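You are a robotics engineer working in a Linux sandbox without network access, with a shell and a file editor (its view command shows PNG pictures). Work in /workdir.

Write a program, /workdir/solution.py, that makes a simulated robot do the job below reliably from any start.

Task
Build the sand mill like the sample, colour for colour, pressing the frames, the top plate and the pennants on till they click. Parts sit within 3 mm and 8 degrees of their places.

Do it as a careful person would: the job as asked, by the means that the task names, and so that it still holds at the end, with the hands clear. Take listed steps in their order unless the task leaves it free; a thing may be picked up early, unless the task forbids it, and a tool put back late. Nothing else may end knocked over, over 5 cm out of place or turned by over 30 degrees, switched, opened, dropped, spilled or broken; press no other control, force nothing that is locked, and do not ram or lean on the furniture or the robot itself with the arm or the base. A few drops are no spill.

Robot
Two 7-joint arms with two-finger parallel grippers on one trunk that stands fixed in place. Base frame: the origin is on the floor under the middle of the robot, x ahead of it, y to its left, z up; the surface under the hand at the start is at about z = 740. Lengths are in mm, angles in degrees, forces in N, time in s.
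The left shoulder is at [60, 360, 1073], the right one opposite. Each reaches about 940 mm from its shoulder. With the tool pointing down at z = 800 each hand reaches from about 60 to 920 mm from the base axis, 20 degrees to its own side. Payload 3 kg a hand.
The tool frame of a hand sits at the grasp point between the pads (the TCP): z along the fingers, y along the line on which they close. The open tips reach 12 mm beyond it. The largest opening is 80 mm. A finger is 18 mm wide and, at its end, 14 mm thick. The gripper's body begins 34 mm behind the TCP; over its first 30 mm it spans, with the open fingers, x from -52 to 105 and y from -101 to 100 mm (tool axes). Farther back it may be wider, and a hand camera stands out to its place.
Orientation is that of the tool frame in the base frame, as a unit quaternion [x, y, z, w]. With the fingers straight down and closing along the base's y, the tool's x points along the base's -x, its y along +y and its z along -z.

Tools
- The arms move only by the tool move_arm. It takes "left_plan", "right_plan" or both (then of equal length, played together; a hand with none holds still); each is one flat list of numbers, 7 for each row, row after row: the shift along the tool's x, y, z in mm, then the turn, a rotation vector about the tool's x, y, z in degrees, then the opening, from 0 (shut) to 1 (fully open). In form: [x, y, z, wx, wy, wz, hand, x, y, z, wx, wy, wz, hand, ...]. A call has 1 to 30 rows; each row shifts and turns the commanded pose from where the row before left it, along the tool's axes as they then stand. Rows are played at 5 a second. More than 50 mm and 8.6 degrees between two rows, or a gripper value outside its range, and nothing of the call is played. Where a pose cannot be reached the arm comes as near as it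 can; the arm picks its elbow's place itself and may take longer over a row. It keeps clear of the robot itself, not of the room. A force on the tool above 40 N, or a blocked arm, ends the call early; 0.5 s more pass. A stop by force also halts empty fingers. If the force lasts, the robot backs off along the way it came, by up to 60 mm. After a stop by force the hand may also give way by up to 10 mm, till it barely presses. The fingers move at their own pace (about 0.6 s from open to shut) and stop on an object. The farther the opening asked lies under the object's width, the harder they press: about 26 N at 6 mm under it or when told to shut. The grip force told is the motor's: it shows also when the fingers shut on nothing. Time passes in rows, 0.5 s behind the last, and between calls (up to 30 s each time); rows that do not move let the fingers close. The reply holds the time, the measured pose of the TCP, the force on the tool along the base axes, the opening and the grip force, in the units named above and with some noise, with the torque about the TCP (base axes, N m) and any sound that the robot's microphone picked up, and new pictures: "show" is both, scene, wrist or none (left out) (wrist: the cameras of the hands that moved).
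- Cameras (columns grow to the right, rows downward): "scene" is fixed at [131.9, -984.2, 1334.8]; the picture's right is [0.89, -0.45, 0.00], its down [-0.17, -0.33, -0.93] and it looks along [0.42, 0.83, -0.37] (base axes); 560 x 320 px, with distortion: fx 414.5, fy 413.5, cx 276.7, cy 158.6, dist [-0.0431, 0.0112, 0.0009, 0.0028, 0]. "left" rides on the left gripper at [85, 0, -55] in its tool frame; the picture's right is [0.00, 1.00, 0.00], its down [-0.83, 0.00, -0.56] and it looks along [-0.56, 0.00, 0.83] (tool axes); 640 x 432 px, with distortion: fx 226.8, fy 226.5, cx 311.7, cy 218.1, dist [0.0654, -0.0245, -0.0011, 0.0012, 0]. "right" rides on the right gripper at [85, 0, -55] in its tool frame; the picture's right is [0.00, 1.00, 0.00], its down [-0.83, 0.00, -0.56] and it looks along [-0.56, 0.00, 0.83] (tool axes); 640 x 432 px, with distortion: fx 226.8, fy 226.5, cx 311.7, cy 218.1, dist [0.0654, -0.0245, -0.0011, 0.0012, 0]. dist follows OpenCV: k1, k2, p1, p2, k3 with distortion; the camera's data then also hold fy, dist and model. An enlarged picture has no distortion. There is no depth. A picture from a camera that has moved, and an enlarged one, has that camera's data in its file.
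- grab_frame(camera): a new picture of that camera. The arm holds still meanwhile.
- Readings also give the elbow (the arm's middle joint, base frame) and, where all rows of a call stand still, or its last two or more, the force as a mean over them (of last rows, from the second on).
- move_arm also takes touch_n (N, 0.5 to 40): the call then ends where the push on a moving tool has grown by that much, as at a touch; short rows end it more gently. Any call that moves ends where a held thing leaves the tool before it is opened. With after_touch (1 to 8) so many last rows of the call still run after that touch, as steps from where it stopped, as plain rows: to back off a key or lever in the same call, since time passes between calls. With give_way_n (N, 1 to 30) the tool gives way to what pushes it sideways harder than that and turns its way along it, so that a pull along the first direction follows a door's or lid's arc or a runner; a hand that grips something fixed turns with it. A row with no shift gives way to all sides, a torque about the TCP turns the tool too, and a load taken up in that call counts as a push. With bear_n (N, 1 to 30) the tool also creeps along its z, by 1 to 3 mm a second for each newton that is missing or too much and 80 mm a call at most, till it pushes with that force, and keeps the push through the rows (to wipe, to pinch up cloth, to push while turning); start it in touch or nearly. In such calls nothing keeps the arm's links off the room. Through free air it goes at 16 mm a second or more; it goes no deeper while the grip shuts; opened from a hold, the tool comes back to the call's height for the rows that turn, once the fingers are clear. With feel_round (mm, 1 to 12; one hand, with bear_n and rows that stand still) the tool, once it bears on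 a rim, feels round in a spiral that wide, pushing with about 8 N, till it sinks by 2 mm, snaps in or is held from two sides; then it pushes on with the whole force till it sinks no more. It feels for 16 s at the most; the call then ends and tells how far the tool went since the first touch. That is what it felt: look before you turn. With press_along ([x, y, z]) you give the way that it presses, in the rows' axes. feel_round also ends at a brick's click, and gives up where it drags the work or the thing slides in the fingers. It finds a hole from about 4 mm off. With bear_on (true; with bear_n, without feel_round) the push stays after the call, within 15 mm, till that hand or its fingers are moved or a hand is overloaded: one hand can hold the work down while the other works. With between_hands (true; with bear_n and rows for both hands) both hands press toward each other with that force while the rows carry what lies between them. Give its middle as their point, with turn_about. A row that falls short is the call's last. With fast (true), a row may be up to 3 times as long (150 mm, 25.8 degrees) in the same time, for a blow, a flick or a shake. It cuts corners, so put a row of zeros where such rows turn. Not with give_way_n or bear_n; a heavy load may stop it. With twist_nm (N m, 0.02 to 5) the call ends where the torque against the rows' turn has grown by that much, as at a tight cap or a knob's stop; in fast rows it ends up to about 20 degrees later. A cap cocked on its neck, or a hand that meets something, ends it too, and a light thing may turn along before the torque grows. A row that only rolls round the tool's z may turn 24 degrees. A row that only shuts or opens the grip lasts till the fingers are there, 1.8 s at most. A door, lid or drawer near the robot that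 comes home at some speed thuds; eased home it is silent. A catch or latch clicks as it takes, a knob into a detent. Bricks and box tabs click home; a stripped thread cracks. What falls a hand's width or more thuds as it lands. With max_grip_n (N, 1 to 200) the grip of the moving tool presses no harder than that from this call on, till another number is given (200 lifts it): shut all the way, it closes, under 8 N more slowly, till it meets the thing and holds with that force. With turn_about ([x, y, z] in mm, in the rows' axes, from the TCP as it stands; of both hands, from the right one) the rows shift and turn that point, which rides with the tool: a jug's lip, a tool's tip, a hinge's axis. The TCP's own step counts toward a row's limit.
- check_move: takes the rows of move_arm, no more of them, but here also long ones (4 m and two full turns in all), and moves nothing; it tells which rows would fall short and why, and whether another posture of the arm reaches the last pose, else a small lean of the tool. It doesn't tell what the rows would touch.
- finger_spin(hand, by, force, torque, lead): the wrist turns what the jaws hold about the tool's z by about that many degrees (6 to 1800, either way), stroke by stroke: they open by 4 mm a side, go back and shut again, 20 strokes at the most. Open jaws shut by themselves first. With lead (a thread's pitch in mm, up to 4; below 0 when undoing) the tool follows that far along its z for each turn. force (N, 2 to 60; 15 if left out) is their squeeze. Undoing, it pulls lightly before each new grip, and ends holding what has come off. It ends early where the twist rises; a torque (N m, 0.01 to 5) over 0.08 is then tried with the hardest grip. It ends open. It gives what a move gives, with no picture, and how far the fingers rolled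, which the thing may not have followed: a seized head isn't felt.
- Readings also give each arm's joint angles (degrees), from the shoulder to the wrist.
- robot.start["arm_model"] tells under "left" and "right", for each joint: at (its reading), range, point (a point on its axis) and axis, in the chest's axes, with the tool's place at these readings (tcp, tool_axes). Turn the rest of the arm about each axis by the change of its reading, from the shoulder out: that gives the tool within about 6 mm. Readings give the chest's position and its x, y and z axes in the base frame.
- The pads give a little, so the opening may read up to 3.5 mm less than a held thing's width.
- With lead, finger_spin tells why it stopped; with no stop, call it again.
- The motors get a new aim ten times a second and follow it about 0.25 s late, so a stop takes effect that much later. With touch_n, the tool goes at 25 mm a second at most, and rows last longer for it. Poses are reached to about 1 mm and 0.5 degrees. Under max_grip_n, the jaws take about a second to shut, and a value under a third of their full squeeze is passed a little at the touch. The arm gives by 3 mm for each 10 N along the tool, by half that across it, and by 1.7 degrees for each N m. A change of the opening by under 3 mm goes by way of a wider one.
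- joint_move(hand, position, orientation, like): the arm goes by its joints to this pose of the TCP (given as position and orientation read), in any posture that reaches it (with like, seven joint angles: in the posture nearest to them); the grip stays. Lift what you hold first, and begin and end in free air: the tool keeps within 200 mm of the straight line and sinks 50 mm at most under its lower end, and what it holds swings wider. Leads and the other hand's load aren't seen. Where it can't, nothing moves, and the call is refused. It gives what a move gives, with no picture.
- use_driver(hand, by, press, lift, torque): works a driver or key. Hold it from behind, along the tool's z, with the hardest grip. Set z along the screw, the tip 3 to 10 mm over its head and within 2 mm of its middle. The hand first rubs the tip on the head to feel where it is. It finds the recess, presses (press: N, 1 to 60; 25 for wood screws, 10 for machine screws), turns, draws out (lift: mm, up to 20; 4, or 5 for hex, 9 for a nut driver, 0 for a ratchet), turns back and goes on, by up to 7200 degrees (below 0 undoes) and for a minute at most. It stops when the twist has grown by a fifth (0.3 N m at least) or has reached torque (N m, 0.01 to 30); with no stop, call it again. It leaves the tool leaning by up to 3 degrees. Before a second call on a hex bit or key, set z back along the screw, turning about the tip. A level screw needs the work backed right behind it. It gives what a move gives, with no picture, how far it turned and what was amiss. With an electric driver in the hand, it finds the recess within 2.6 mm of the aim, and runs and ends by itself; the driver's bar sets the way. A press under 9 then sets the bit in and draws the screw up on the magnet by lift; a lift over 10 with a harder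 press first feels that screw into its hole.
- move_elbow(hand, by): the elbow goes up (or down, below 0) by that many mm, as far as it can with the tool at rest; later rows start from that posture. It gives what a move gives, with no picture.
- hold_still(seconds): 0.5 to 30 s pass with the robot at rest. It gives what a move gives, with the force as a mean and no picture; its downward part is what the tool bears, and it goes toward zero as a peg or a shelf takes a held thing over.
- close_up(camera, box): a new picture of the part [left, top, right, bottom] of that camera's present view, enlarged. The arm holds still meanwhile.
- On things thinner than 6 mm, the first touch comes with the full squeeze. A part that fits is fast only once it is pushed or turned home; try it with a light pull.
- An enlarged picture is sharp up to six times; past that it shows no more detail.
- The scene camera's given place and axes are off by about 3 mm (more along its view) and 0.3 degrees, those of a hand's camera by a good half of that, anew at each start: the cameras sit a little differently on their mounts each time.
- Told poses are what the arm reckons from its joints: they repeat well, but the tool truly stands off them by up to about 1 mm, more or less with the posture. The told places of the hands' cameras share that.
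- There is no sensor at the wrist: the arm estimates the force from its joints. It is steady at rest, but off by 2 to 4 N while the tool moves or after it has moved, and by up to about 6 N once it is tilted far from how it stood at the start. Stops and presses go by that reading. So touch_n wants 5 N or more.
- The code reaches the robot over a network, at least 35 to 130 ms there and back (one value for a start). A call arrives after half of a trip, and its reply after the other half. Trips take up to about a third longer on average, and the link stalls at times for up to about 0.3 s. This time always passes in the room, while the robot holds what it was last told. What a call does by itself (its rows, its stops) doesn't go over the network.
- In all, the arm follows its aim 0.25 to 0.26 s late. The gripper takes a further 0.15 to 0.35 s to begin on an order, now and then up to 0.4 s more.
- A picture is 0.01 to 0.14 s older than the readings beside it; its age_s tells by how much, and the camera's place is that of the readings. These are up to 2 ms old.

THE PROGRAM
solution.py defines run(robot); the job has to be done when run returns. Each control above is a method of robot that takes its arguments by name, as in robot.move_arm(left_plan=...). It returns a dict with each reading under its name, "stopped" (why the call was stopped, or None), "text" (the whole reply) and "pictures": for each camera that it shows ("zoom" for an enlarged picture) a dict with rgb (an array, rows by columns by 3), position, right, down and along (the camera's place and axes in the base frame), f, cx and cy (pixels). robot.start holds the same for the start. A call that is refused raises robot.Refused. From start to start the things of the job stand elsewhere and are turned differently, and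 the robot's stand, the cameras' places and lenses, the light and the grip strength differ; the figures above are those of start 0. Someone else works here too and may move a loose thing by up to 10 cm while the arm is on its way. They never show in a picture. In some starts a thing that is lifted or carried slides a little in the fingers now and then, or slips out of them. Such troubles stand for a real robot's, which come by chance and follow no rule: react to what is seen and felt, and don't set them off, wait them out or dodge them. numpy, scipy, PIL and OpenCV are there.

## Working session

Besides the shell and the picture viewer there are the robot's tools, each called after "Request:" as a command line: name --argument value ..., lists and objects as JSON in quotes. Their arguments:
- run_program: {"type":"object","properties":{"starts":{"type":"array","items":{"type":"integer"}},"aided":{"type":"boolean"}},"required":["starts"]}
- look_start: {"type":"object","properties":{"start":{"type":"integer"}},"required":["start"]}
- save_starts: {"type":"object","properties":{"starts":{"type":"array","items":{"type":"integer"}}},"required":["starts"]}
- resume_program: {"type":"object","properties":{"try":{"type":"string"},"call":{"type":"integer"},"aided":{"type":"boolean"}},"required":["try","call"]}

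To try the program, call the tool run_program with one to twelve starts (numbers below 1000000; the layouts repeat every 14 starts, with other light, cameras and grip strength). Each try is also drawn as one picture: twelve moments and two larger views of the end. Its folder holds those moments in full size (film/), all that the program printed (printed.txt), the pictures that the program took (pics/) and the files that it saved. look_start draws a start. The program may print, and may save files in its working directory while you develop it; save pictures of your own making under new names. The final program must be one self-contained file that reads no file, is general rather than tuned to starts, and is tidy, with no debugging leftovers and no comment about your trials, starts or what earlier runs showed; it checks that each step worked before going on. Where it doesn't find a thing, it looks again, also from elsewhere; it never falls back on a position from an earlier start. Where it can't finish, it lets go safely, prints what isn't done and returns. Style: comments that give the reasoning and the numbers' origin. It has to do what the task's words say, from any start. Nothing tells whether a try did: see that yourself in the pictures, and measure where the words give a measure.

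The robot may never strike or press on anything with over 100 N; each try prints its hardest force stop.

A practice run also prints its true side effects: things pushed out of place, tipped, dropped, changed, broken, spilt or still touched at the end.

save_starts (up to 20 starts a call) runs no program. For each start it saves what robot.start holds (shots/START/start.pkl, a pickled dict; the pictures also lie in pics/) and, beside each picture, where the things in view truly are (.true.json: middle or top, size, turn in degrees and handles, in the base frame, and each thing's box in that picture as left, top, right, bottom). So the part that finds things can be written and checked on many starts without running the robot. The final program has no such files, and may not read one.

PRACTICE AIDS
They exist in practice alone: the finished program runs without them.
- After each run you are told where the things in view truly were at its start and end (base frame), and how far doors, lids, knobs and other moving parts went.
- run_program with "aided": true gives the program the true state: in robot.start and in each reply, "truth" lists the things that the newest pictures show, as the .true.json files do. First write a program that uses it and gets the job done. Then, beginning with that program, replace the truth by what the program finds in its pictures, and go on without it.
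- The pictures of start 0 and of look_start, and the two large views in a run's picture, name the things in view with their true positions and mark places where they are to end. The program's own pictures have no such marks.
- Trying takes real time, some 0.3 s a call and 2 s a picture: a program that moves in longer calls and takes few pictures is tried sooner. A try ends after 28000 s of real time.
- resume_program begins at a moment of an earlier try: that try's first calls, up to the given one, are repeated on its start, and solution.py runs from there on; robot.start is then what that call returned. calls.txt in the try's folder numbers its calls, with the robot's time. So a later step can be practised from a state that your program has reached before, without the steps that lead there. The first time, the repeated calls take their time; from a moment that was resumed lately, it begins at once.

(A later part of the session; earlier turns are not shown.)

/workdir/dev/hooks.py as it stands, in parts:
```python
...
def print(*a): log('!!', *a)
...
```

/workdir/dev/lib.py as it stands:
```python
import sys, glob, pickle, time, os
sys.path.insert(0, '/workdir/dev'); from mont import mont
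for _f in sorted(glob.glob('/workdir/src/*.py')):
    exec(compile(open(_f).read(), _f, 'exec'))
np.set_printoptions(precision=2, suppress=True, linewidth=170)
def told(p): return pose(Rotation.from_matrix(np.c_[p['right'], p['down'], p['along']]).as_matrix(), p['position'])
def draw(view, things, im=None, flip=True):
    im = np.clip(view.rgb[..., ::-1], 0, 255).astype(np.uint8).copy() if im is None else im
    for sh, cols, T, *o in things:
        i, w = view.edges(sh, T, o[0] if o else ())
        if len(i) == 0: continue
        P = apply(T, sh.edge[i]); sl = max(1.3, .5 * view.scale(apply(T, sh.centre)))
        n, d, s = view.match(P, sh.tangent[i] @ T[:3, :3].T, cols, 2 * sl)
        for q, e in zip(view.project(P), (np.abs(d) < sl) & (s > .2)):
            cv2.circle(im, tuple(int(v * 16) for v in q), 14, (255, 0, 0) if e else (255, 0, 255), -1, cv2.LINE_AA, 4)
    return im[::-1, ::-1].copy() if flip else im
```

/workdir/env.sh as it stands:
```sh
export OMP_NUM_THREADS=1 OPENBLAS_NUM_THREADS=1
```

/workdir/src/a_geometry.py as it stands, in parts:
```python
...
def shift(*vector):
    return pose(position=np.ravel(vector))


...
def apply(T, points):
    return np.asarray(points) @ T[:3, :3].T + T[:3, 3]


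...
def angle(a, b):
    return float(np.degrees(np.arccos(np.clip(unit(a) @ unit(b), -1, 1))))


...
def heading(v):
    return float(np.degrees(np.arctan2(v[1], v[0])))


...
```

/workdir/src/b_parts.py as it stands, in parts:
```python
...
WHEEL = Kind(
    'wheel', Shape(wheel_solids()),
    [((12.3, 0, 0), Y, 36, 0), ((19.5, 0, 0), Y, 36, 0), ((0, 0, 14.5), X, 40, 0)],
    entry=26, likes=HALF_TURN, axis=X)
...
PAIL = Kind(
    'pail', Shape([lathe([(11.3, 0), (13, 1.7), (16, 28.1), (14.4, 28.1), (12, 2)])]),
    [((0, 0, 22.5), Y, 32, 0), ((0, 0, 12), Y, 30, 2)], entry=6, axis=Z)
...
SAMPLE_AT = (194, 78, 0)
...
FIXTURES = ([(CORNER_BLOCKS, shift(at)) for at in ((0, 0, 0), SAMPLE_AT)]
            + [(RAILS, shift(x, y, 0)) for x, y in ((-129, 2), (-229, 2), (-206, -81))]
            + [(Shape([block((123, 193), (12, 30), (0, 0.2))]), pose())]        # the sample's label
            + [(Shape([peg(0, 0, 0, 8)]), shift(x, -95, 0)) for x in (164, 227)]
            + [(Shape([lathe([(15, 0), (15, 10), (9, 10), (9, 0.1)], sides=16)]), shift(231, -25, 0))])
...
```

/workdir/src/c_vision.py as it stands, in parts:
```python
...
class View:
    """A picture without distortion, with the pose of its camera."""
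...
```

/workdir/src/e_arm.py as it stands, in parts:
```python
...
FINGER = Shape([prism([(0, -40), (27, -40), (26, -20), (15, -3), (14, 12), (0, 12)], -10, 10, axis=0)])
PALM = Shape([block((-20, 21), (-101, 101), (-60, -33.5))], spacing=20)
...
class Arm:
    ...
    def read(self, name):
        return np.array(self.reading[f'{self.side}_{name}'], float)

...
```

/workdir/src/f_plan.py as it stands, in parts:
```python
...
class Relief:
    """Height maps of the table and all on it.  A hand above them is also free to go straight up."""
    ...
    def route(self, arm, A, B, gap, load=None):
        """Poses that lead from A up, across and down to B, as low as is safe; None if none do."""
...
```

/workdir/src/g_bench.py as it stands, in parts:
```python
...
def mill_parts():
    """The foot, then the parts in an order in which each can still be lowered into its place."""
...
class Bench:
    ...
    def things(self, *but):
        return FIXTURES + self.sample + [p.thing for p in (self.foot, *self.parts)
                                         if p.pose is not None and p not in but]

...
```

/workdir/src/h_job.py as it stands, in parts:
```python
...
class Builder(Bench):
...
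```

```bash
cd /workdir && grep -v identify runs/011_start2/log.txt | cut -c1-220 | head -120
```

```text
[0s c10 p10] foot [716.1 -20.2  -1.1] y-89.9 t0.1 mounts [ 2.6 -1.1  2.2] [ 1.   1.8 -1.1]
[12s c14 p11] foot [ 0.3 -1.2  0.7] y-0.2 t1.6 mounts [ 2.6 -1.1  2.2] [ 1.   1.8 -1.1]
[33s c27 p22] sample blue yellow red pink green orange
[41s c37 p30] MOVE white pan seat right cost 3.3 w50 [  23. -116.   17.] yaw128 pitch0 roll-0 -> [-20.   0.  22.] yaw-180 pitch-0 roll0
[48s c39 p31]   measure white pan [  23.3 -117.    -0.7] y127.8 t0.0 moved[ 0.7 -0.7 -0.5] s0.71 err[ 0.5 -0.1 -0.7]
[58s c46 p32]   base teal foot [-0.9  0.1 -1.4] y0.3 t0.0 d [-0.9  0.1 -1.4] s0.81 err[-1.4 -0.  -1.4]
[58s c47 p33]   held d [ 0.1  0.4 -0.1] [ 0.2  0.1 -0.1] gap 49.0 s0.72 err[ 0.5 -0.6 -1.2]
[68s c59 p33]   lower True off [ 0.8 -0.1  1.1] F [0.1 0.6 3.9] calls 12
[71s c64 p34] MOVE purple pail seat right cost 0.0 w32 [ 121. -148.   14.] yaw165 pitch-0 roll-0 -> [43.  0. 29.] yaw165 pitch0 roll-0
[75s c66 p35]   measure purple pail [ 122.5 -148.6  -12. ] y21.9 t0.0 moved[ 1.4 -0.8 -0.1] s0.62 err[ 0.6 -0.1  0. ]
[85s c73 p36]   base teal foot [-0.9  0.5 -1.3] y0.1 t0.0 d [-0.1  0.4  0.1] s0.77 err[-1.4  0.4 -1.3]
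[85s c74 p37]   held d [ 2.3  0.2 -1.1] [-0.5  1.  -0. ] gap 31.0 s0.62 err[ 2.8 -1.1  1.1]
[94s c80 p37]   lower False off [-0.6  0.5  8.1] F [-3.   0.4  9. ] calls 6
[97s c83 p38]   base teal foot [-1.3  1.  -1.6] y0.4 t0.0 d [-0.4  0.5 -0.3] s0.79 err[-1.8 -0.1 -1.6]
[97s c84 p39]   held d [-0.6  0.1 -0.1] [-0.1 -1.3  0. ] gap 31.0 s0.61 err[ 3.  -1.6  1.1]
[106s c90 p39]   lower False off [0.6 0.5 8.3] F [-5.8 -0.9 11.4] calls 6
[110s c93 p40]   base teal foot [-1.6  1.  -1.7] y0.1 t0.0 d [-0.3 -0.  -0.1] s0.80 err[-2.1 -0.2 -1.7]
[110s c94 p41]   held d [-1.  -0.1 -0.1] [ 0.2 -2.1  0. ] gap 31.0 s0.61 err[ 3.1 -1.1  1.2]
[119s c100 p41]   lower False off [-0.2  1.2  8.5] F [-3.8  0.2  9.5] calls 6
[122s c103 p42]   base teal foot [-1.6  1.  -1.8] y0.1 t0.0 d [-0.   0.1 -0.1] s0.79 err[-2.1 -0.1 -1.8]
[122s c104 p43]   held d [-0.6 -0.2 -0.2] [ 0.4 -1.5  0. ] gap 30.8 s0.61 err[ 2.6 -1.4  0.8]
[132s c110 p43]   lower False off [-0.   1.4  9. ] F [-4.5 -0.7 10. ] calls 6
[134s c113 p44]   base teal foot [-1.8  0.9 -1.7] y0.2 t0.0 d [-0.2 -0.1  0.1] s0.78 err[-2.3 -0.2 -1.7]
[134s c114 p45]   held d [-0.1  0.   0. ] [-0.  -0.1 -0. ] gap 30.8 s0.62 err[ 2.8 -0.9  1.3]
[143s c120 p45]   lower False off [-1.2  0.2  8.7] F [-4.1 -0.8 10.7] calls 6
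[146s c123 p46]   base teal foot [-1.6  1.1 -1.6] y0.1 t0.0 d [0.3 0.1 0. ] s0.78 err[-1.1 -0.1 -1.6]
[146s c124 p47]   held d [-0.4 -0.1 -0.1] [ 0.1 -0.9  0. ] gap 30.8 s0.62 err[ 2.9 -1.4  0.6]
[155s c130 p47]   lower False off [0.9 0.8 8.5] F [-3.9 -1.7 12.1] calls 6
[156s c131 p47] !! purple pail: it would not go home
[160s c134 p48]   held d [-1.5  0.2 -0.3] [-0.4 -3.  -0. ] gap 30.8 s0.60 err[ 2.3 -1.2  0.9]
[163s c137 p48]   lower True off [-0.2 -0.5  1.4] F [-1.8  3.4  3.3] calls 3
[166s c141 p48] MOVE purple pail seat right cost 0.3 w32 [ 38. -96.  27.] yaw165 pitch-10 roll-0 -> [42.  1. 29.] yaw165 pitch-10 roll0
[170s c143 p49]   measure purple pail [ 36.7 -95.4   0.1] y-10.8 t0.0 moved[-2.2  1.  -1.4] s0.67 err[ 0.9 -0.7  0.1]
[178s c150 p50]   base teal foot [-1.8  0.9 -1.8] y0.3 t0.0 d [-0.2 -0.1 -0.2] s0.75 err[-1.3 -0.2 -1.8]
[178s c151 p51]   held d [ 2.5  0.2 -0.4] [0.1 1.1 0. ] gap 30.8 s0.65 err[ 2.2 -1.3  1.5]
[188s c157 p51]   lower False off [-0.5  0.1  8.8] F [-8.1 -1.8 12.7] calls 6
[190s c160 p52]   base teal foot [-2.   0.9 -1.6] y0.3 t0.0 d [-0.2 -0.1  0.2] s0.78 err[-1.5 -0.3 -1.6]
[190s c161 p53]   held d [-0.2 -0.  -0.2] [ 0.1 -0.6  0. ] gap 30.8 s0.62 err[ 2.1 -1.6  1.2]
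[200s c167 p53]   lower False off [0.1 1.7 8.9] F [-3.8  0.7  9.4] calls 6
[202s c170 p54]   base teal foot [-1.7  1.  -1.3] y0.2 t0.0 d [0.3 0.2 0.3] s0.79 err[-1.2 -0.1 -1.3]
[202s c171 p55]   held d [-0.1  0.1 -0. ] [-0.1  0.  -0. ] gap 30.8 s0.63 err[ 2.2 -1.7  1. ]
[212s c178 p55]   lower False off [ 0.7 -0.1  5.1] F [-5.6 -3.7 11.5] calls 7
[214s c181 p56]   base teal foot [-1.6  1.2 -1.6] y0.2 t0.0 d [ 0.   0.2 -0.3] s0.79 err[-1.1  0.1 -1.6]
[214s c182 p57]   held d [ 0.2  0.2 -0.3] [-0.5  0.  -0.1] gap 30.8 s0.62 err[ 2.8 -1.7  1. ]
[224s c188 p57]   lower False off [-0.2  0.8  8.6] F [-4.7 -1.6 11.3] calls 6
[226s c191 p58]   base teal foot [-2.1  1.3 -1.7] y0.1 t0.0 d [-0.5  0.1 -0.1] s0.81 err[-1.6  0.1 -1.7]
[226s c192 p59]   held d [-0.4 -0.  -0.2] [ 0.  -0.9  0. ] gap 30.8 s0.63 err[ 2.1 -1.   1.2]
[236s c198 p59]   lower False off [0.1 1.2 7.9] F [-2.7 -0.6  9.6] calls 6
[238s c201 p60]   base teal foot [-1.8  1.1 -1.7] y0.3 t0.0 d [ 0.3 -0.2  0. ] s0.78 err[-1.3 -0.  -1.7]
[238s c202 p61]   held d [-0.2 -0.  -1. ] [0.  0.6 0. ] gap 29.5 s0.63 err[ 2.4 -1.3  0.9]
[248s c208 p61]   lower False off [0.3 1.5 8.6] F [-4.4 -1.6 12.1] calls 6
[248s c209 p61] !! purple pail: it would not go home
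[253s c212 p62]   held d [-0.5  0.2 -0.1] [-1.  -0.8 -0.2] gap 29.5 s0.61 err[ 2.6 -1.6  1.4]
[256s c216 p62]   lower True off [-0.2  0.6  1.4] F [-3.  -1.4  7.9] calls 4
[260s c220 p62] MOVE purple pail seat right cost 0.0 w32 [ 109. -105.   28.] yaw165 pitch-0 roll-0 -> [42.  1. 29.] yaw165 pitch0 roll0
[263s c222 p63]   measure purple pail [ 107.2 -104.    -0.1] y-30.7 t0.0 moved[-1.8  1.3 -1.7] s0.65 err[ 1.4 -0.4 -0.1]
[273s c229 p64]   base teal foot [-2.1  1.  -1.6] y0.2 t0.0 d [-0.3 -0.1  0.1] s0.80 err[-1.6 -0.1 -1.6]
[273s c230 p65]   held d [ 2.3  0.6 -0.8] [-0.3  0.9 -0. ] gap 30.2 s0.61 err[ 2.8 -1.8  0.9]
[282s c236 p65]   lower False off [ 0.5 -0.6  8.5] F [-4.6 -2.1  9.2] calls 6
[285s c239 p66]   base teal foot [-2.1  1.4 -1.6] y0.1 t0.0 d [0.1 0.4 0. ] s0.84 err[-1.6  0.3 -1.6]
[285s c240 p67]   held d [-1.5  0.3 -0.1] [-0.6 -3.1  0. ] gap 30.2 s0.60 err[ 3.5 -1.2  0.7]
[294s c246 p67]   lower False off [-0.1  1.2  8.6] F [-2.2 -0.5  9.2] calls 6
[297s c249 p68]   base teal foot [-2.1  1.3 -1.7] y0.1 t0.0 d [-0.  -0.1 -0.1] s0.80 err[-1.6  0.2 -1.7]
[297s c250 p69]   held d [-0.7 -0.  -0.2] [ 0.  -1.5  0. ] gap 30.0 s0.60 err[ 3.3 -1.3  1.2]
[306s c256 p69]   lower False off [-0.4  1.3  8.4] F [-3.3 -1.2 11.5] calls 6
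[308s c259 p70]   base teal foot [-2.   1.3 -1.6] y0.1 t0.0 d [ 0.1 -0.   0.1] s0.80 err[-1.5  0.2 -1.6]
[308s c260 p71]   held d [-0.7  0.  -0.2] [ 0.  -1.3  0. ] gap 30.0 s0.61 err[ 3.1 -1.   1.5]
[318s c266 p71]   lower False off [-0.8  1.4  8.6] F [-4.9  0.5 11.1] calls 6
[320s c269 p72]   base teal foot [-1.9  1.4 -1.5] y0.2 t0.0 d [0.1 0.2 0.1] s0.81 err[-1.4  0.3 -1.5]
[320s c270 p73]   held d [-0.7 -0.  -0.3] [ 0.1 -1.3  0. ] gap 29.8 s0.62 err[ 2.7 -1.6  1.5]
[330s c276 p73]   lower False off [-0.4  1.5  8.6] F [-3.6 -0.3 11.3] calls 6
[332s c279 p74]   base teal foot [-2.   1.5 -1.2] y0.1 t0.0 d [-0.1  0.1  0.3] s0.79 err[-1.5  0.4 -1.2]
[332s c280 p75]   held d [ 0.2 -0.3 -0.3] [0.4 0.1 0. ] gap 29.8 s0.62 err[ 2.4 -0.9  1.7]
[342s c286 p75]   lower False off [0.3 1.3 8.5] F [-4.2 -3.   9.3] calls 6
[342s c287 p75] !! purple pail: it would not go home
[347s c290 p76]   held d [-0.9  0.4 -0. ] [-0.7 -1.3 -0.1] gap 29.5 s0.60 err[ 2.5 -1.9  0.9]
[350s c294 p76]   lower True off [-0.1  0.2  1.1] F [-0.7 -0.9  5. ] calls 4
[354s c298 p76] MOVE purple pail seat right cost 0.4 w32 [ 108. -106.   27.] yaw150 pitch-10 roll0 -> [41.  2. 29.] yaw150 pitch-10 roll0
[357s c300 p77]   measure purple pail [ 106.9 -104.4    0. ] y-8.0 t0.0 moved[-2.1  1.6 -1.2] s0.69 err[ 1.1 -0.8  0.1]
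[367s c307 p78]   base teal foot [-1.6  1.5 -1.1] y0.4 t0.0 d [ 0.3 -0.1  0.2] s0.76 err[-1.1  0.3 -1.1]
[367s c308 p79]   held d [ 2.5  0.1 -0.9] [0.6 1.8 0.1] gap 29.5 s0.65 err[ 1.8 -1.4  0.4]
[376s c314 p79]   lower False off [-0.3 -0.1  7.6] F [-4.6  0.3 11.5] calls 6
[379s c317 p80]   base teal foot [-1.5  1.6 -1. ] y0.3 t0.0 d [0.2 0.1 0.1] s0.78 err[-1.   0.5 -1. ]
[379s c318 p81]   held d [-0.3  0.  -0.1] [-0.  -0.5 -0. ] gap 29.5 s0.63 err[ 2.2 -1.5  0.3]
[388s c324 p81]   lower False off [ 0.1 -0.   7.8] F [-5.1 -0.4  8.6] calls 6
[390s c327 p82]   base teal foot [-1.6  1.4 -0.8] y0.3 t0.0 d [-0.2 -0.2  0.1] s0.77 err[-1.1  0.3 -0.8]
[390s c328 p83]   held d [ 0.2  0.  -0.3] [ 0.  -0.3  0. ] gap 29.5 s0.63 err[ 1.8 -1.5  0.9]
[398s c334 p83]   lower True off [-0.1 -0.7  2.3] F [-4.4 -1.5  5.2] calls 6
[410s c340 p84] MOVE blue frame seat left cost 6.8 w48 [-114.  103.   46.] yaw121 pitch20 roll-0 -> [-52.   1.  69.] yaw0 pitch20 roll-0
[415s c342 p85]   measure blue frame [-129.2  129.4   -0.5] y120.5 t0.0 moved[-0.4  0.  -0.5] s0.71 err[-0.4 -0.4 -0.5]
[427s c349 p86]   base teal foot [-2.   1.4 -1.8] y0.0 t0.0 d [-0.4  0.  -0.9] s0.73 err[-1.5  0.3 -1.8]
[427s c350 p87]   held d [-0.4 -0.3  0.7] [-0.2  0.  -0.4] gap 47.5 s0.67 err[-0.7  0.2 -1.1]
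[432s c356 p87]   heard snap
[432s c356 p87]   lower True off [0.4 0.1 0.8] F [-1.  -3.1  5.4] calls 6
[436s c360 p87] MOVE yellow wheel ASIDE left cost 7.6 w40 [-229.  -12.   25.] yaw90 pitch-5 roll-0 -> [ 13. -97.  21.] yaw60 pitch10 roll0
[442s c362 p88]   measure yellow wheel [-229.2    2.    17.8] y0.1 t2.1 moved[-0.4  0.1 -0.2] s0.79 err[-0.7 -0.5 -0.2]
[452s c369 p89]   held d [ 0.1 -0.   0.4] [ 0.1 -0.  -0.1] gap 40.5 s0.66 err[-0.5 -0.5 -0.3]
[456s c374 p89]   lower True off [ 0.2 -0.  -1.2] F [-3.9  2.1  6.2] calls 5
[464s c379 p89] MOVE yellow wheel seat right cost 2.9 w36 [ 32. -90.  21.] yaw150 pitch0 roll0 -> [-10.   1.  55.] yaw-180 pitch-0 roll0
[469s c381 p90]   measure yellow wheel [ 24.  -82.   17.5] y-29.8 t9.2 moved[2.5 1.5 0.3] s0.82 err[ 0.3 -1.2 -0.5]
[477s c388 p91]   base blue frame [-22.    1.4  22.2] y0.0 t0.0 d [0. 0. 0.] s0.07 err[ -0.4 -29.6 -12.8]
[477s c389 p92]   held d [ 4.7 -0.6 24.2] [-0.  45.3  1.3] gap 34.5 s0.60 err[ 1.1 -0.3 -0.2]
[477s c389 p92] !! yellow wheel: it has slipped too far in the fingers
[485s c392 p93]   held d [0.6 0.3 1. ] [-0.7  3.3 -0.6] gap 34.5 s0.77 err[ 0.1 -0.4 -0.4]
[489s c397 p93]   lower True off [ 0.5  0.1 -1. ] F [ 0.7 -1.6  5.7] calls 5
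[493s c401 p93] MOVE yellow wheel seat right cost 2.6 w36 [ 21. -97.  21.] yaw90 pitch0 roll0 -> [-10.   1.  55.] yaw-180 pitch-0 roll0
[496s c403 p94]   measure yellow wheel [ 22.5 -85.1  17.6] y-89.8 t9.0 moved[ 1.9 -0.4  0.5] s0.81 err[-0.3 -1.3 -0.4]
[507s c410 p95]   base blue frame [-22.    1.4  22.2] y0.0 t0.0 d [0. 0. 0.] s0.14 err[-0.5 -2.6 -4.8]
[507s c411 p96]   held d [-0.1  0.   0.3] [0.  0.  0.2] gap 34.8 s0.85 err[0.8 0.4 0. ]
[524s c427 p96]   lower False off [-0.5  1.3  4.4] F [-2.4 -0.3 10.3] calls 16
[527s c430 p97]   base blue frame [-22.    1.4  22.2] y0.0 t0.0 d [0. 0. 0.] s0.22 err[-0.5 -0.6 -4.8]
[527s c431 p98]   held d [-0.  0. -0.] [ 0.  -0.1 -0. ] gap 34.8 s0.84 err[ 1.   0.3 -1. ]
[543s c446 p98]   lower False off [0.7 1.6 4.5] F [-2.4  0.7  7.8] calls 15
[545s c449 p99]   base blue frame [-22.    1.4  22.2] y0.0 t0.0 d [0. 0. 0.] s0.22 err[-0.5 -0.6 -4.8]
[545s c450 p100]   held d [-0. -0. -0.] [ 0.  -0.1 -0. ] gap 34.8 s0.85 err[ 0.8 -0.3 -0.6]
[562s c465 p100]   lower False off [-0.3  0.8  4.8] F [-3.8 -0.2  8.2] calls 15
[564s c468 p101]   base blue frame [-22.    1.4  22.2] y0.0 t0.0 d [0. 0. 0.] s0.19 err[-0.5 -0.6 -4.8]
[564s c469 p102]   held d [-0.  0. -0.] [ 0. -0.  0.] gap 34.8 s0.84 err[ 0.7  0.2 -0.5]
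[580s c484 p102]   lower False off [-0.   1.   4.5] F [-4.4 -0.7  7.9] calls 15
[582s c487 p103]   base blue frame [-22.    1.4  22.2] y0.0 t0.0 d [0. 0. 0.] s0.19 err[-0.5 -0.6 -4.8]
```

View /workdir/runs/011_start2/film.png

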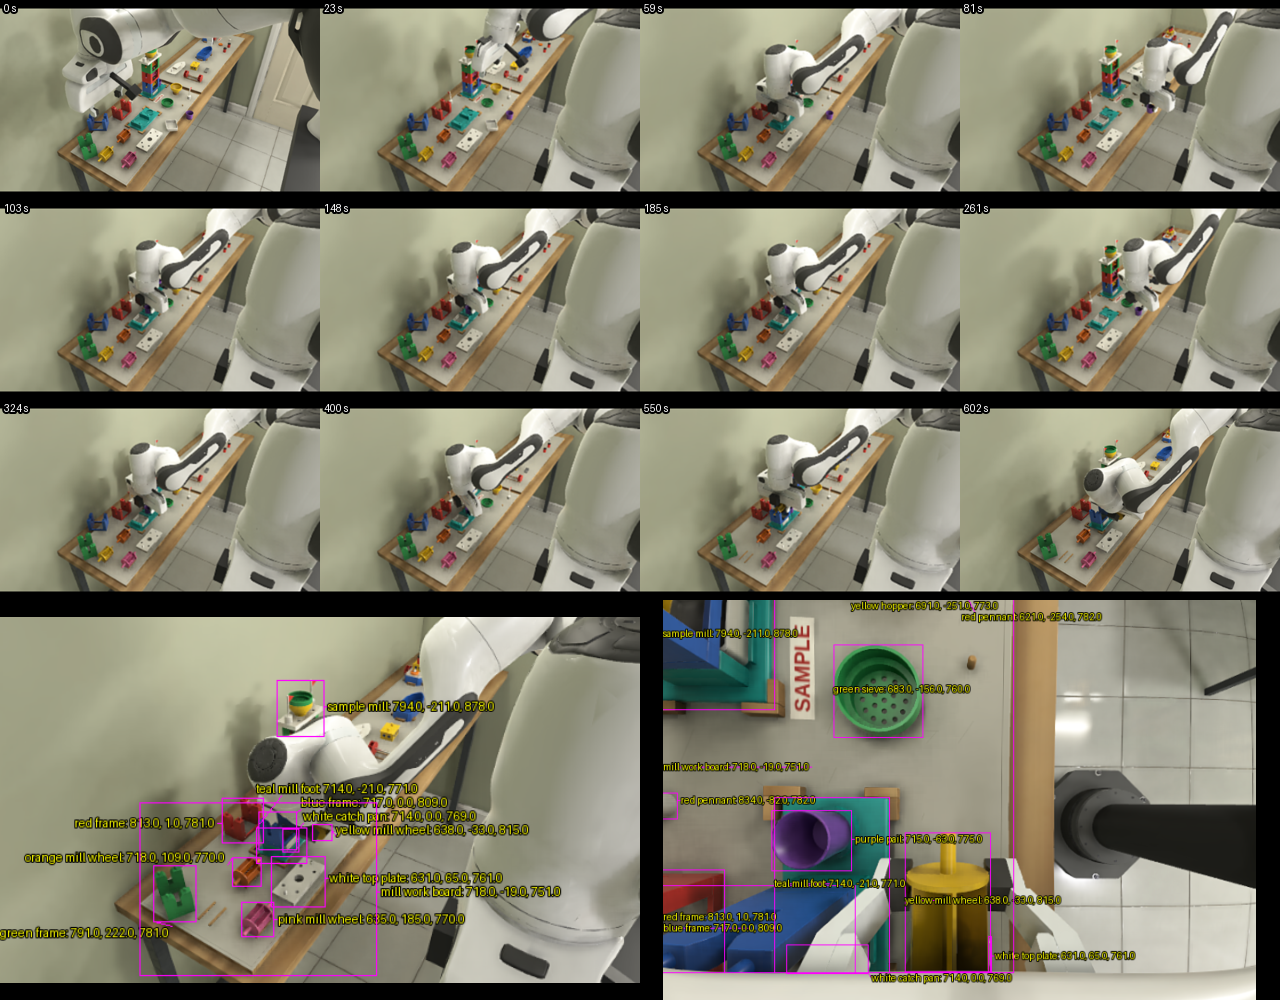

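```bash
cd /workdir && grep -v identify runs/011_start2/log.txt | cut -c1-220 | tail -n +121; ls runs/011_start2 | head -20; ls runs/011_start2/pics | head -50; tail -20 runs/011_start2/calls.txt | cut -c1-200
```

```text
[582s c488 p104]   held d [ 0. -0. -0.] [-0.  0.  0.] gap 34.8 s0.84 err[ 0.5 -0.2 -0.6]
[595s c498 p104]   lower False off [-2.3  0.5 18.4] F [-0.8  1.8 11.9] calls 10
[597s c501 p105]   base blue frame [-22.    1.4  22.2] y0.0 t0.0 d [0. 0. 0.] s0.23 err[-1.5 -0.6 -4.8]
[597s c502 p106]   held d [  3.4   0.1 -12. ] [  0.2 -35.8  -0.2] gap 34.8 s0.68 err[ 0.8 -0.5 -0.2]
[597s c502 p106] !! yellow wheel: it has slipped too far in the fingers
[602s c504 p106]   STOP right stopped in row 10 (right hand): the force on the tool passed its limit at 40 N (the readings are from after the stop); the commanded pose is now the measured one [] [ 25. -77.  61.] yaw-177 
[602s c504 p106] CRASH Traceback (most recent call last):
  File "solution.py", line 1635, in build
    self.advance(part)
    ~~~~~~~~~~~~^^^^^^
  File "solution.py", line 1627, in advance
    self.carry_out(part, move)
    ~~~~~~~~~~~~~~^^^^^^^^^^^^
  File "solution.py", line 1665, in <lambda>
    old = getattr(cls, name); setattr(cls, name, lambda self, *a, **k: f(old, self, *a, **k))
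                                                                       ~^^^^^^^^^^^^^^^^^^^^
  File "solution.py", line 1714, in _
    log('MOVE', part, 'seat' if move.seats else 'ASIDE', move.arm.side, 'cost %.1f w%.0f' % (move.cost, move.width), fmtt(move.pick), '->', fmtt(move.put)); return old(self, part, move)
                                                                                                                                                                    ~~~^^^^^^^^^^^^^^^^^^
  File "solution.py", line 1599, in carry_out
    self.seat(part, move)
    ~~~~~~~~~^^^^^^^^^^^^
  File "solution.py", line 1570, in seat
    raise Trouble('it has slipped too far in the fingers')
<run_path>.Trouble: it has slipped too far in the fingers

During handling of the above exception, another exception occurred:

Traceback (most recent call last):
  File "solution.py", line 1724, in run
    try: _run(robot)
         ~~~~^^^^^^^
  File "solution.py", line 1649, in run
    builder.build()
    ~~~~~~~~~~~~~^^
  File "solution.py", line 1638, in build
    self.recover()
    ~~~~~~~~~~~~^^
  File "solution.py", line 1611, in recover
    self.set_down(part, puts.reshape(-1, 4, 4)[cost.argmin()])
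    ~~~~~~~~~~~~~^^^^^^^^^^^^^^^^^^^^^^^^^^^^^^^^^^^^^^^^^^^^^
  File "solution.py", line 1590, in set_down
    self.travel(raised(put, 25))
    ~~~~~~~~~~~^^^^^^^^^^^^^^^^^
  File "solution.py", line 1220, in travel
    self.arm.go(*route, step=45 if self.load is None else 30)
    ~~~~~~~~~~~^^^^^^^^^^^^^^^^^^^^^^^^^^^^^^^^^^^^^^^^^^^^^^
  File "solution.py", line 919, in go
    raise Trouble(ended)
<run_path>.Trouble: stopped in row 10 (right hand): the force on the tool passed its limit at 40 N (the readings are from after the stop); the commanded pose is now the measured one

[602s c504 p106] END cpu 63
calls.txt
film
film.png
joints.pkl
log.txt
pics
printed.txt
solution.py
v001.pkl
v002.pkl
v003.pkl
v004.pkl
v005.pkl
v006.pkl
v007.pkl
v008.pkl
v009.pkl
v010.pkl
v011.pkl
v012.pkl
000_left.json
000_left.png
000_right.json
000_right.png
000_scene.json
000_scene.png
001_zoom.json
001_zoom.png
002_zoom.json
002_zoom.png
003_zoom.json
003_zoom.png
004_zoom.json
004_zoom.png
005_zoom.json
005_zoom.png
006_zoom.json
006_zoom.png
007_zoom.json
007_zoom.png
008_zoom.json
008_zoom.png
009_zoom.json
009_zoom.png
010_zoom.json
010_zoom.png
016_zoom.json
016_zoom.png
018_zoom.json
018_zoom.png
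019_zoom.json
019_zoom.png
020_zoom.json
020_zoom.png
021_zoom.json
021_zoom.png
022_zoom.json
022_zoom.png
024_zoom.json
024_zoom.png
025_zoom.json
025_zoom.png
026_zoom.json
026_zoom.png
027_zoom.json
027_zoom.png
029_zoom.json
029_zoom.png
032_zoom.json
032_zoom.png
485 580.8 s move_arm
486 582.3 s move_arm
487 582.4 s close_up
488 582.5 s close_up
489 583.7 s move_arm
490 584.5 s move_arm
491 585.2 s move_arm
492 586.0 s move_arm
493 586.9 s move_arm
494 587.7 s move_arm
495 590.4 s move_arm
496 591.2 s move_arm
497 594.0 s move_arm
498 594.7 s move_arm
499 595.5 s move_arm
500 596.9 s move_arm
501 596.9 s close_up
502 597.0 s close_up
503 599.1 s hold_still
504 602.5 s move_arm
```

```bash
cd /workdir && cat dev/mont.py && cat > dev/runlib.py <<'E'
exec(open('/workdir/dev/lib.py').read())
def load(run, n):
    run = run if os.path.isdir(run) else sorted(glob.glob(f'/workdir/runs/{run}*'))[0]
    d = pickle.load(open(f'{run}/v{n:03d}.pkl', 'rb'))
    f = sorted(glob.glob(f'{run}/pics/*_zoom.png'), key=lambda s: int(os.path.basename(s).split('_')[0]))[n - 1]
    pic = dict(d['pic'], rgb=cv2.imread(f)[..., ::-1])
    v = View(pic, d['camera'], d['gains'], list(zip([FINGER, FINGER, PALM], d['hand'])))
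    parts = mill_parts()
    for p, T, dn in zip(parts, d['poses'], d['done']): p.pose, p.done = T, dn
    d['parts'] = parts; d['tool'] = d['hand'][2] if d['hand'] else None
    d['loadpart'] = None if d['load'] is None else parts[1 + d['load']]
    smp = [(p.kind.shape, shift(SAMPLE_AT) @ p.design) for p in parts]
    d['things'] = lambda *but: FIXTURES + smp + [p.thing for p in parts if p.pose is not None and p not in but]
    return v, d
def overlay(run, n, nxt=True, plain=False):
    v, d = load(run, n)
    e = d
    if nxt:
        try: e = load(run, n + 1)[1]
        except Exception: pass
    th = [(p.kind.shape, p.colours, p.pose, e['things'](p)) for p in e['parts'] if p.pose is not None and (d['load'] is None or p is not e['parts'][1 + d['load']])]
    if d['load'] is not None:
        th.append((d['loadpart'].kind.shape, d['loadpart'].colours, d['tool'] @ e['held']))
    im = draw(v, [] if plain else th)
    cv2.putText(im, f'{n}', (5, 20), 0, .7, (0, 255, 255), 2)
    return im
def tile(ims, path, cols=3, w=620):
    h = max(int(i.shape[0] * w / i.shape[1]) for i in ims); h = min(h, w)
    out = np.zeros((h * ((len(ims) + cols - 1) // cols), w * min(cols, len(ims)), 3), np.uint8)
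    for k, i in enumerate(ims):
        s = min(w / i.shape[1], h / i.shape[0]); i = cv2.resize(i, None, fx=s, fy=s, interpolation=cv2.INTER_AREA)
        out[k // cols * h:k // cols * h + i.shape[0], k % cols * w:k % cols * w + i.shape[1]] = i
    cv2.imwrite(path, out)
E
cat > dev/show.py <<'E'
exec(open('/workdir/dev/runlib.py').read())
a = sys.argv[1:]; plain = '-p' in a; a = [x for x in a if x != '-p']
ims = []; run = None
for x in a:
    if '_' in x or 'start' in x: run = x
    else: ims.append(overlay(run, int(x), plain=plain))
tile(ims, '/tmp/show.png', cols=2 if len(ims) in (2, 4) else 3, w=760 if len(ims) in (1, 2, 4) else 560)
E
. ./env.sh; python3 dev/show.py 011_ 35 36 37 92 95 96
```

```text
import sys, cv2, numpy as np
def mont(files, out, cols=2, w=None):
    ims=[cv2.imread(f) if isinstance(f,str) else f for f in files]
    if w: ims=[cv2.resize(i,(w,int(i.shape[0]*w/i.shape[1])),interpolation=cv2.INTER_AREA if w<i.shape[1] else cv2.INTER_CUBIC) for i in ims]
    H=max(i.shape[0] for i in ims); W=max(i.shape[1] for i in ims)
    rows=(len(ims)+cols-1)//cols
    M=np.zeros((rows*H,cols*W,3),np.uint8)
    for k,i in enumerate(ims): M[k//cols*H:k//cols*H+i.shape[0],k%cols*W:k%cols*W+i.shape[1]]=i
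    cv2.imwrite(out,M)
if __name__=='__main__':
    mont(sys.argv[4:],sys.argv[1],int(sys.argv[2]),int(sys.argv[3]))
```

View /tmp/show.png

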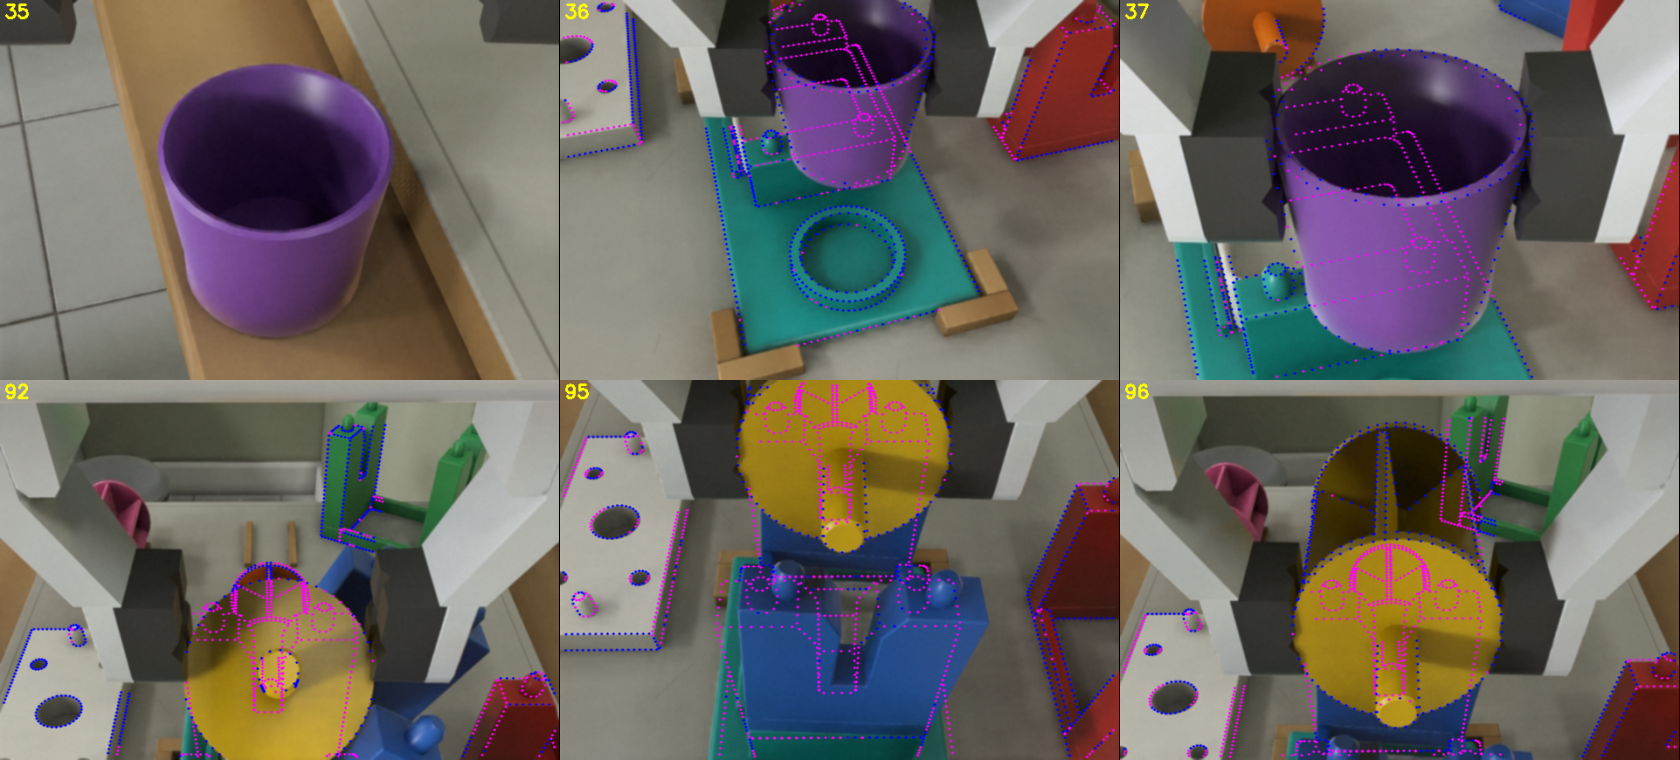

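```bash
cd /workdir && . ./env.sh && cat >> dev/runlib.py <<'E'
class FakeRobot:
    Refused = Exception
    def __init__(self): self.start = pickle.load(open(sorted(glob.glob('/workdir/shots/*/start.pkl'))[0], 'rb'))
    def check_move(self, **k): return dict(text='')
def builder(d):
    b = Builder(FakeRobot())
    for p, T, dn in zip((b.foot, *b.parts), d['poses'], d['done']): p.pose, p.done = T, dn
    for a in b.arms: a.work = d['work']
    b.load = None if d['load'] is None else b.parts[d['load']]; b.held = d['held']
    return b
def fmtt(T): return f'{T[:3, 3].round()} yaw{heading(-T[:3, 0]):.0f} pitch{np.degrees(np.arcsin(-T[2, 0])):.0f} roll{np.degrees(np.arcsin(T[2, 1])):.0f}'
def fmt(T): return 'None' if T is None else f'{T[:3, 3]} y{heading(T[:3, 0]):.1f} t{angle(T[:3, 2], Z):.1f}'
E
cat > /tmp/t.py <<'E'
exec(open('/workdir/dev/runlib.py').read())
Q = pickle.load(open('/workdir/runs/011_start2/joints.pkl','rb'))
for k,q in enumerate(Q):
    if 360<k<385: print(k, q[0], fmtt(q[2]))
v,d = load('011_', 91); b = builder(d); arm=b.arms[1]
v0,d0 = load('011_', 90)
load_ = apply(b.held, WHEEL.shape.points[::5])
for T in Relief(b.things()).route(arm, d0['tool'], d['tool'], 0, load_): print(fmtt(T))
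ims=[]
for n in (37,51):
    v,d = load('011_', n); e = load('011_', n+1)[1]
    ims += [draw(v, [(PAIL.shape, ('purple',), d['tool'] @ h)]) for h in (d['held'], e['held'])]
tile(ims,'/tmp/show.png',2,800)
E
python3 /tmp/t.py; sed -n 379,390p runs/011_start2/calls.txt
```

```text
361 right [-11.   2.  78.] yaw-180 pitch-0 roll0
362 right [-12.   2.  75.] yaw-180 pitch-0 roll0
363 right [-12.   2.  73.] yaw-180 pitch-0 roll0
364 right [-12.   2.  70.] yaw-180 pitch-0 roll0
365 right [-11.   2.  68.] yaw-180 pitch-0 roll0
366 right [-12.   2.  66.] yaw-180 pitch-0 roll0
367 right [-12.   1.  63.] yaw-180 pitch-0 roll0
368 right [-12.   1.  60.] yaw-180 pitch-0 roll0
369 right [-12.   2.  59.] yaw-180 pitch-0 roll0
370 right [-12.   2.  59.] yaw-180 pitch-0 roll-0
371 right [-12.   2.  59.] yaw-180 pitch-0 roll-0
372 right [-12.   2.  59.] yaw-180 pitch-0 roll-0
373 right [-12.   3.  71.] yaw-180 pitch-0 roll-0
374 right [-12.   2. 105.] yaw-180 pitch-0 roll0
375 right [-10.   3.  87.] yaw-180 pitch0 roll0
376 right [-10.   3.  83.] yaw-180 pitch0 roll0
377 right [-10.   3.  81.] yaw-180 pitch0 roll0
378 right [-10.   3.  79.] yaw-180 pitch0 roll0
379 right [-10.   3.  78.] yaw-180 pitch-0 roll-0
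380 right [-11.   3.  76.] yaw180 pitch0 roll-0
381 right [-12.   3.  75.] yaw-180 pitch-0 roll-0
382 right [-12.   3.  74.] yaw-180 pitch-0 roll-0
383 right [-12.   3.  74.] yaw-180 pitch0 roll-0
384 right [-13.   3.  73.] yaw-180 pitch0 roll-0
[ 33. -91. 111.] yaw150 pitch-0 roll0
[ -8.   3. 111.] yaw180 pitch-0 roll-0
[ -8.   3. 111.] yaw180 pitch-0 roll-0
379 464.6 s check_move
380 468.6 s move_arm
381 468.7 s close_up
382 469.7 s move_arm
383 471.7 s move_arm
384 472.4 s move_arm
385 473.8 s move_arm
386 475.2 s move_arm
387 477.4 s move_arm
388 477.5 s close_up
389 477.6 s close_up
390 479.7 s hold_still
```

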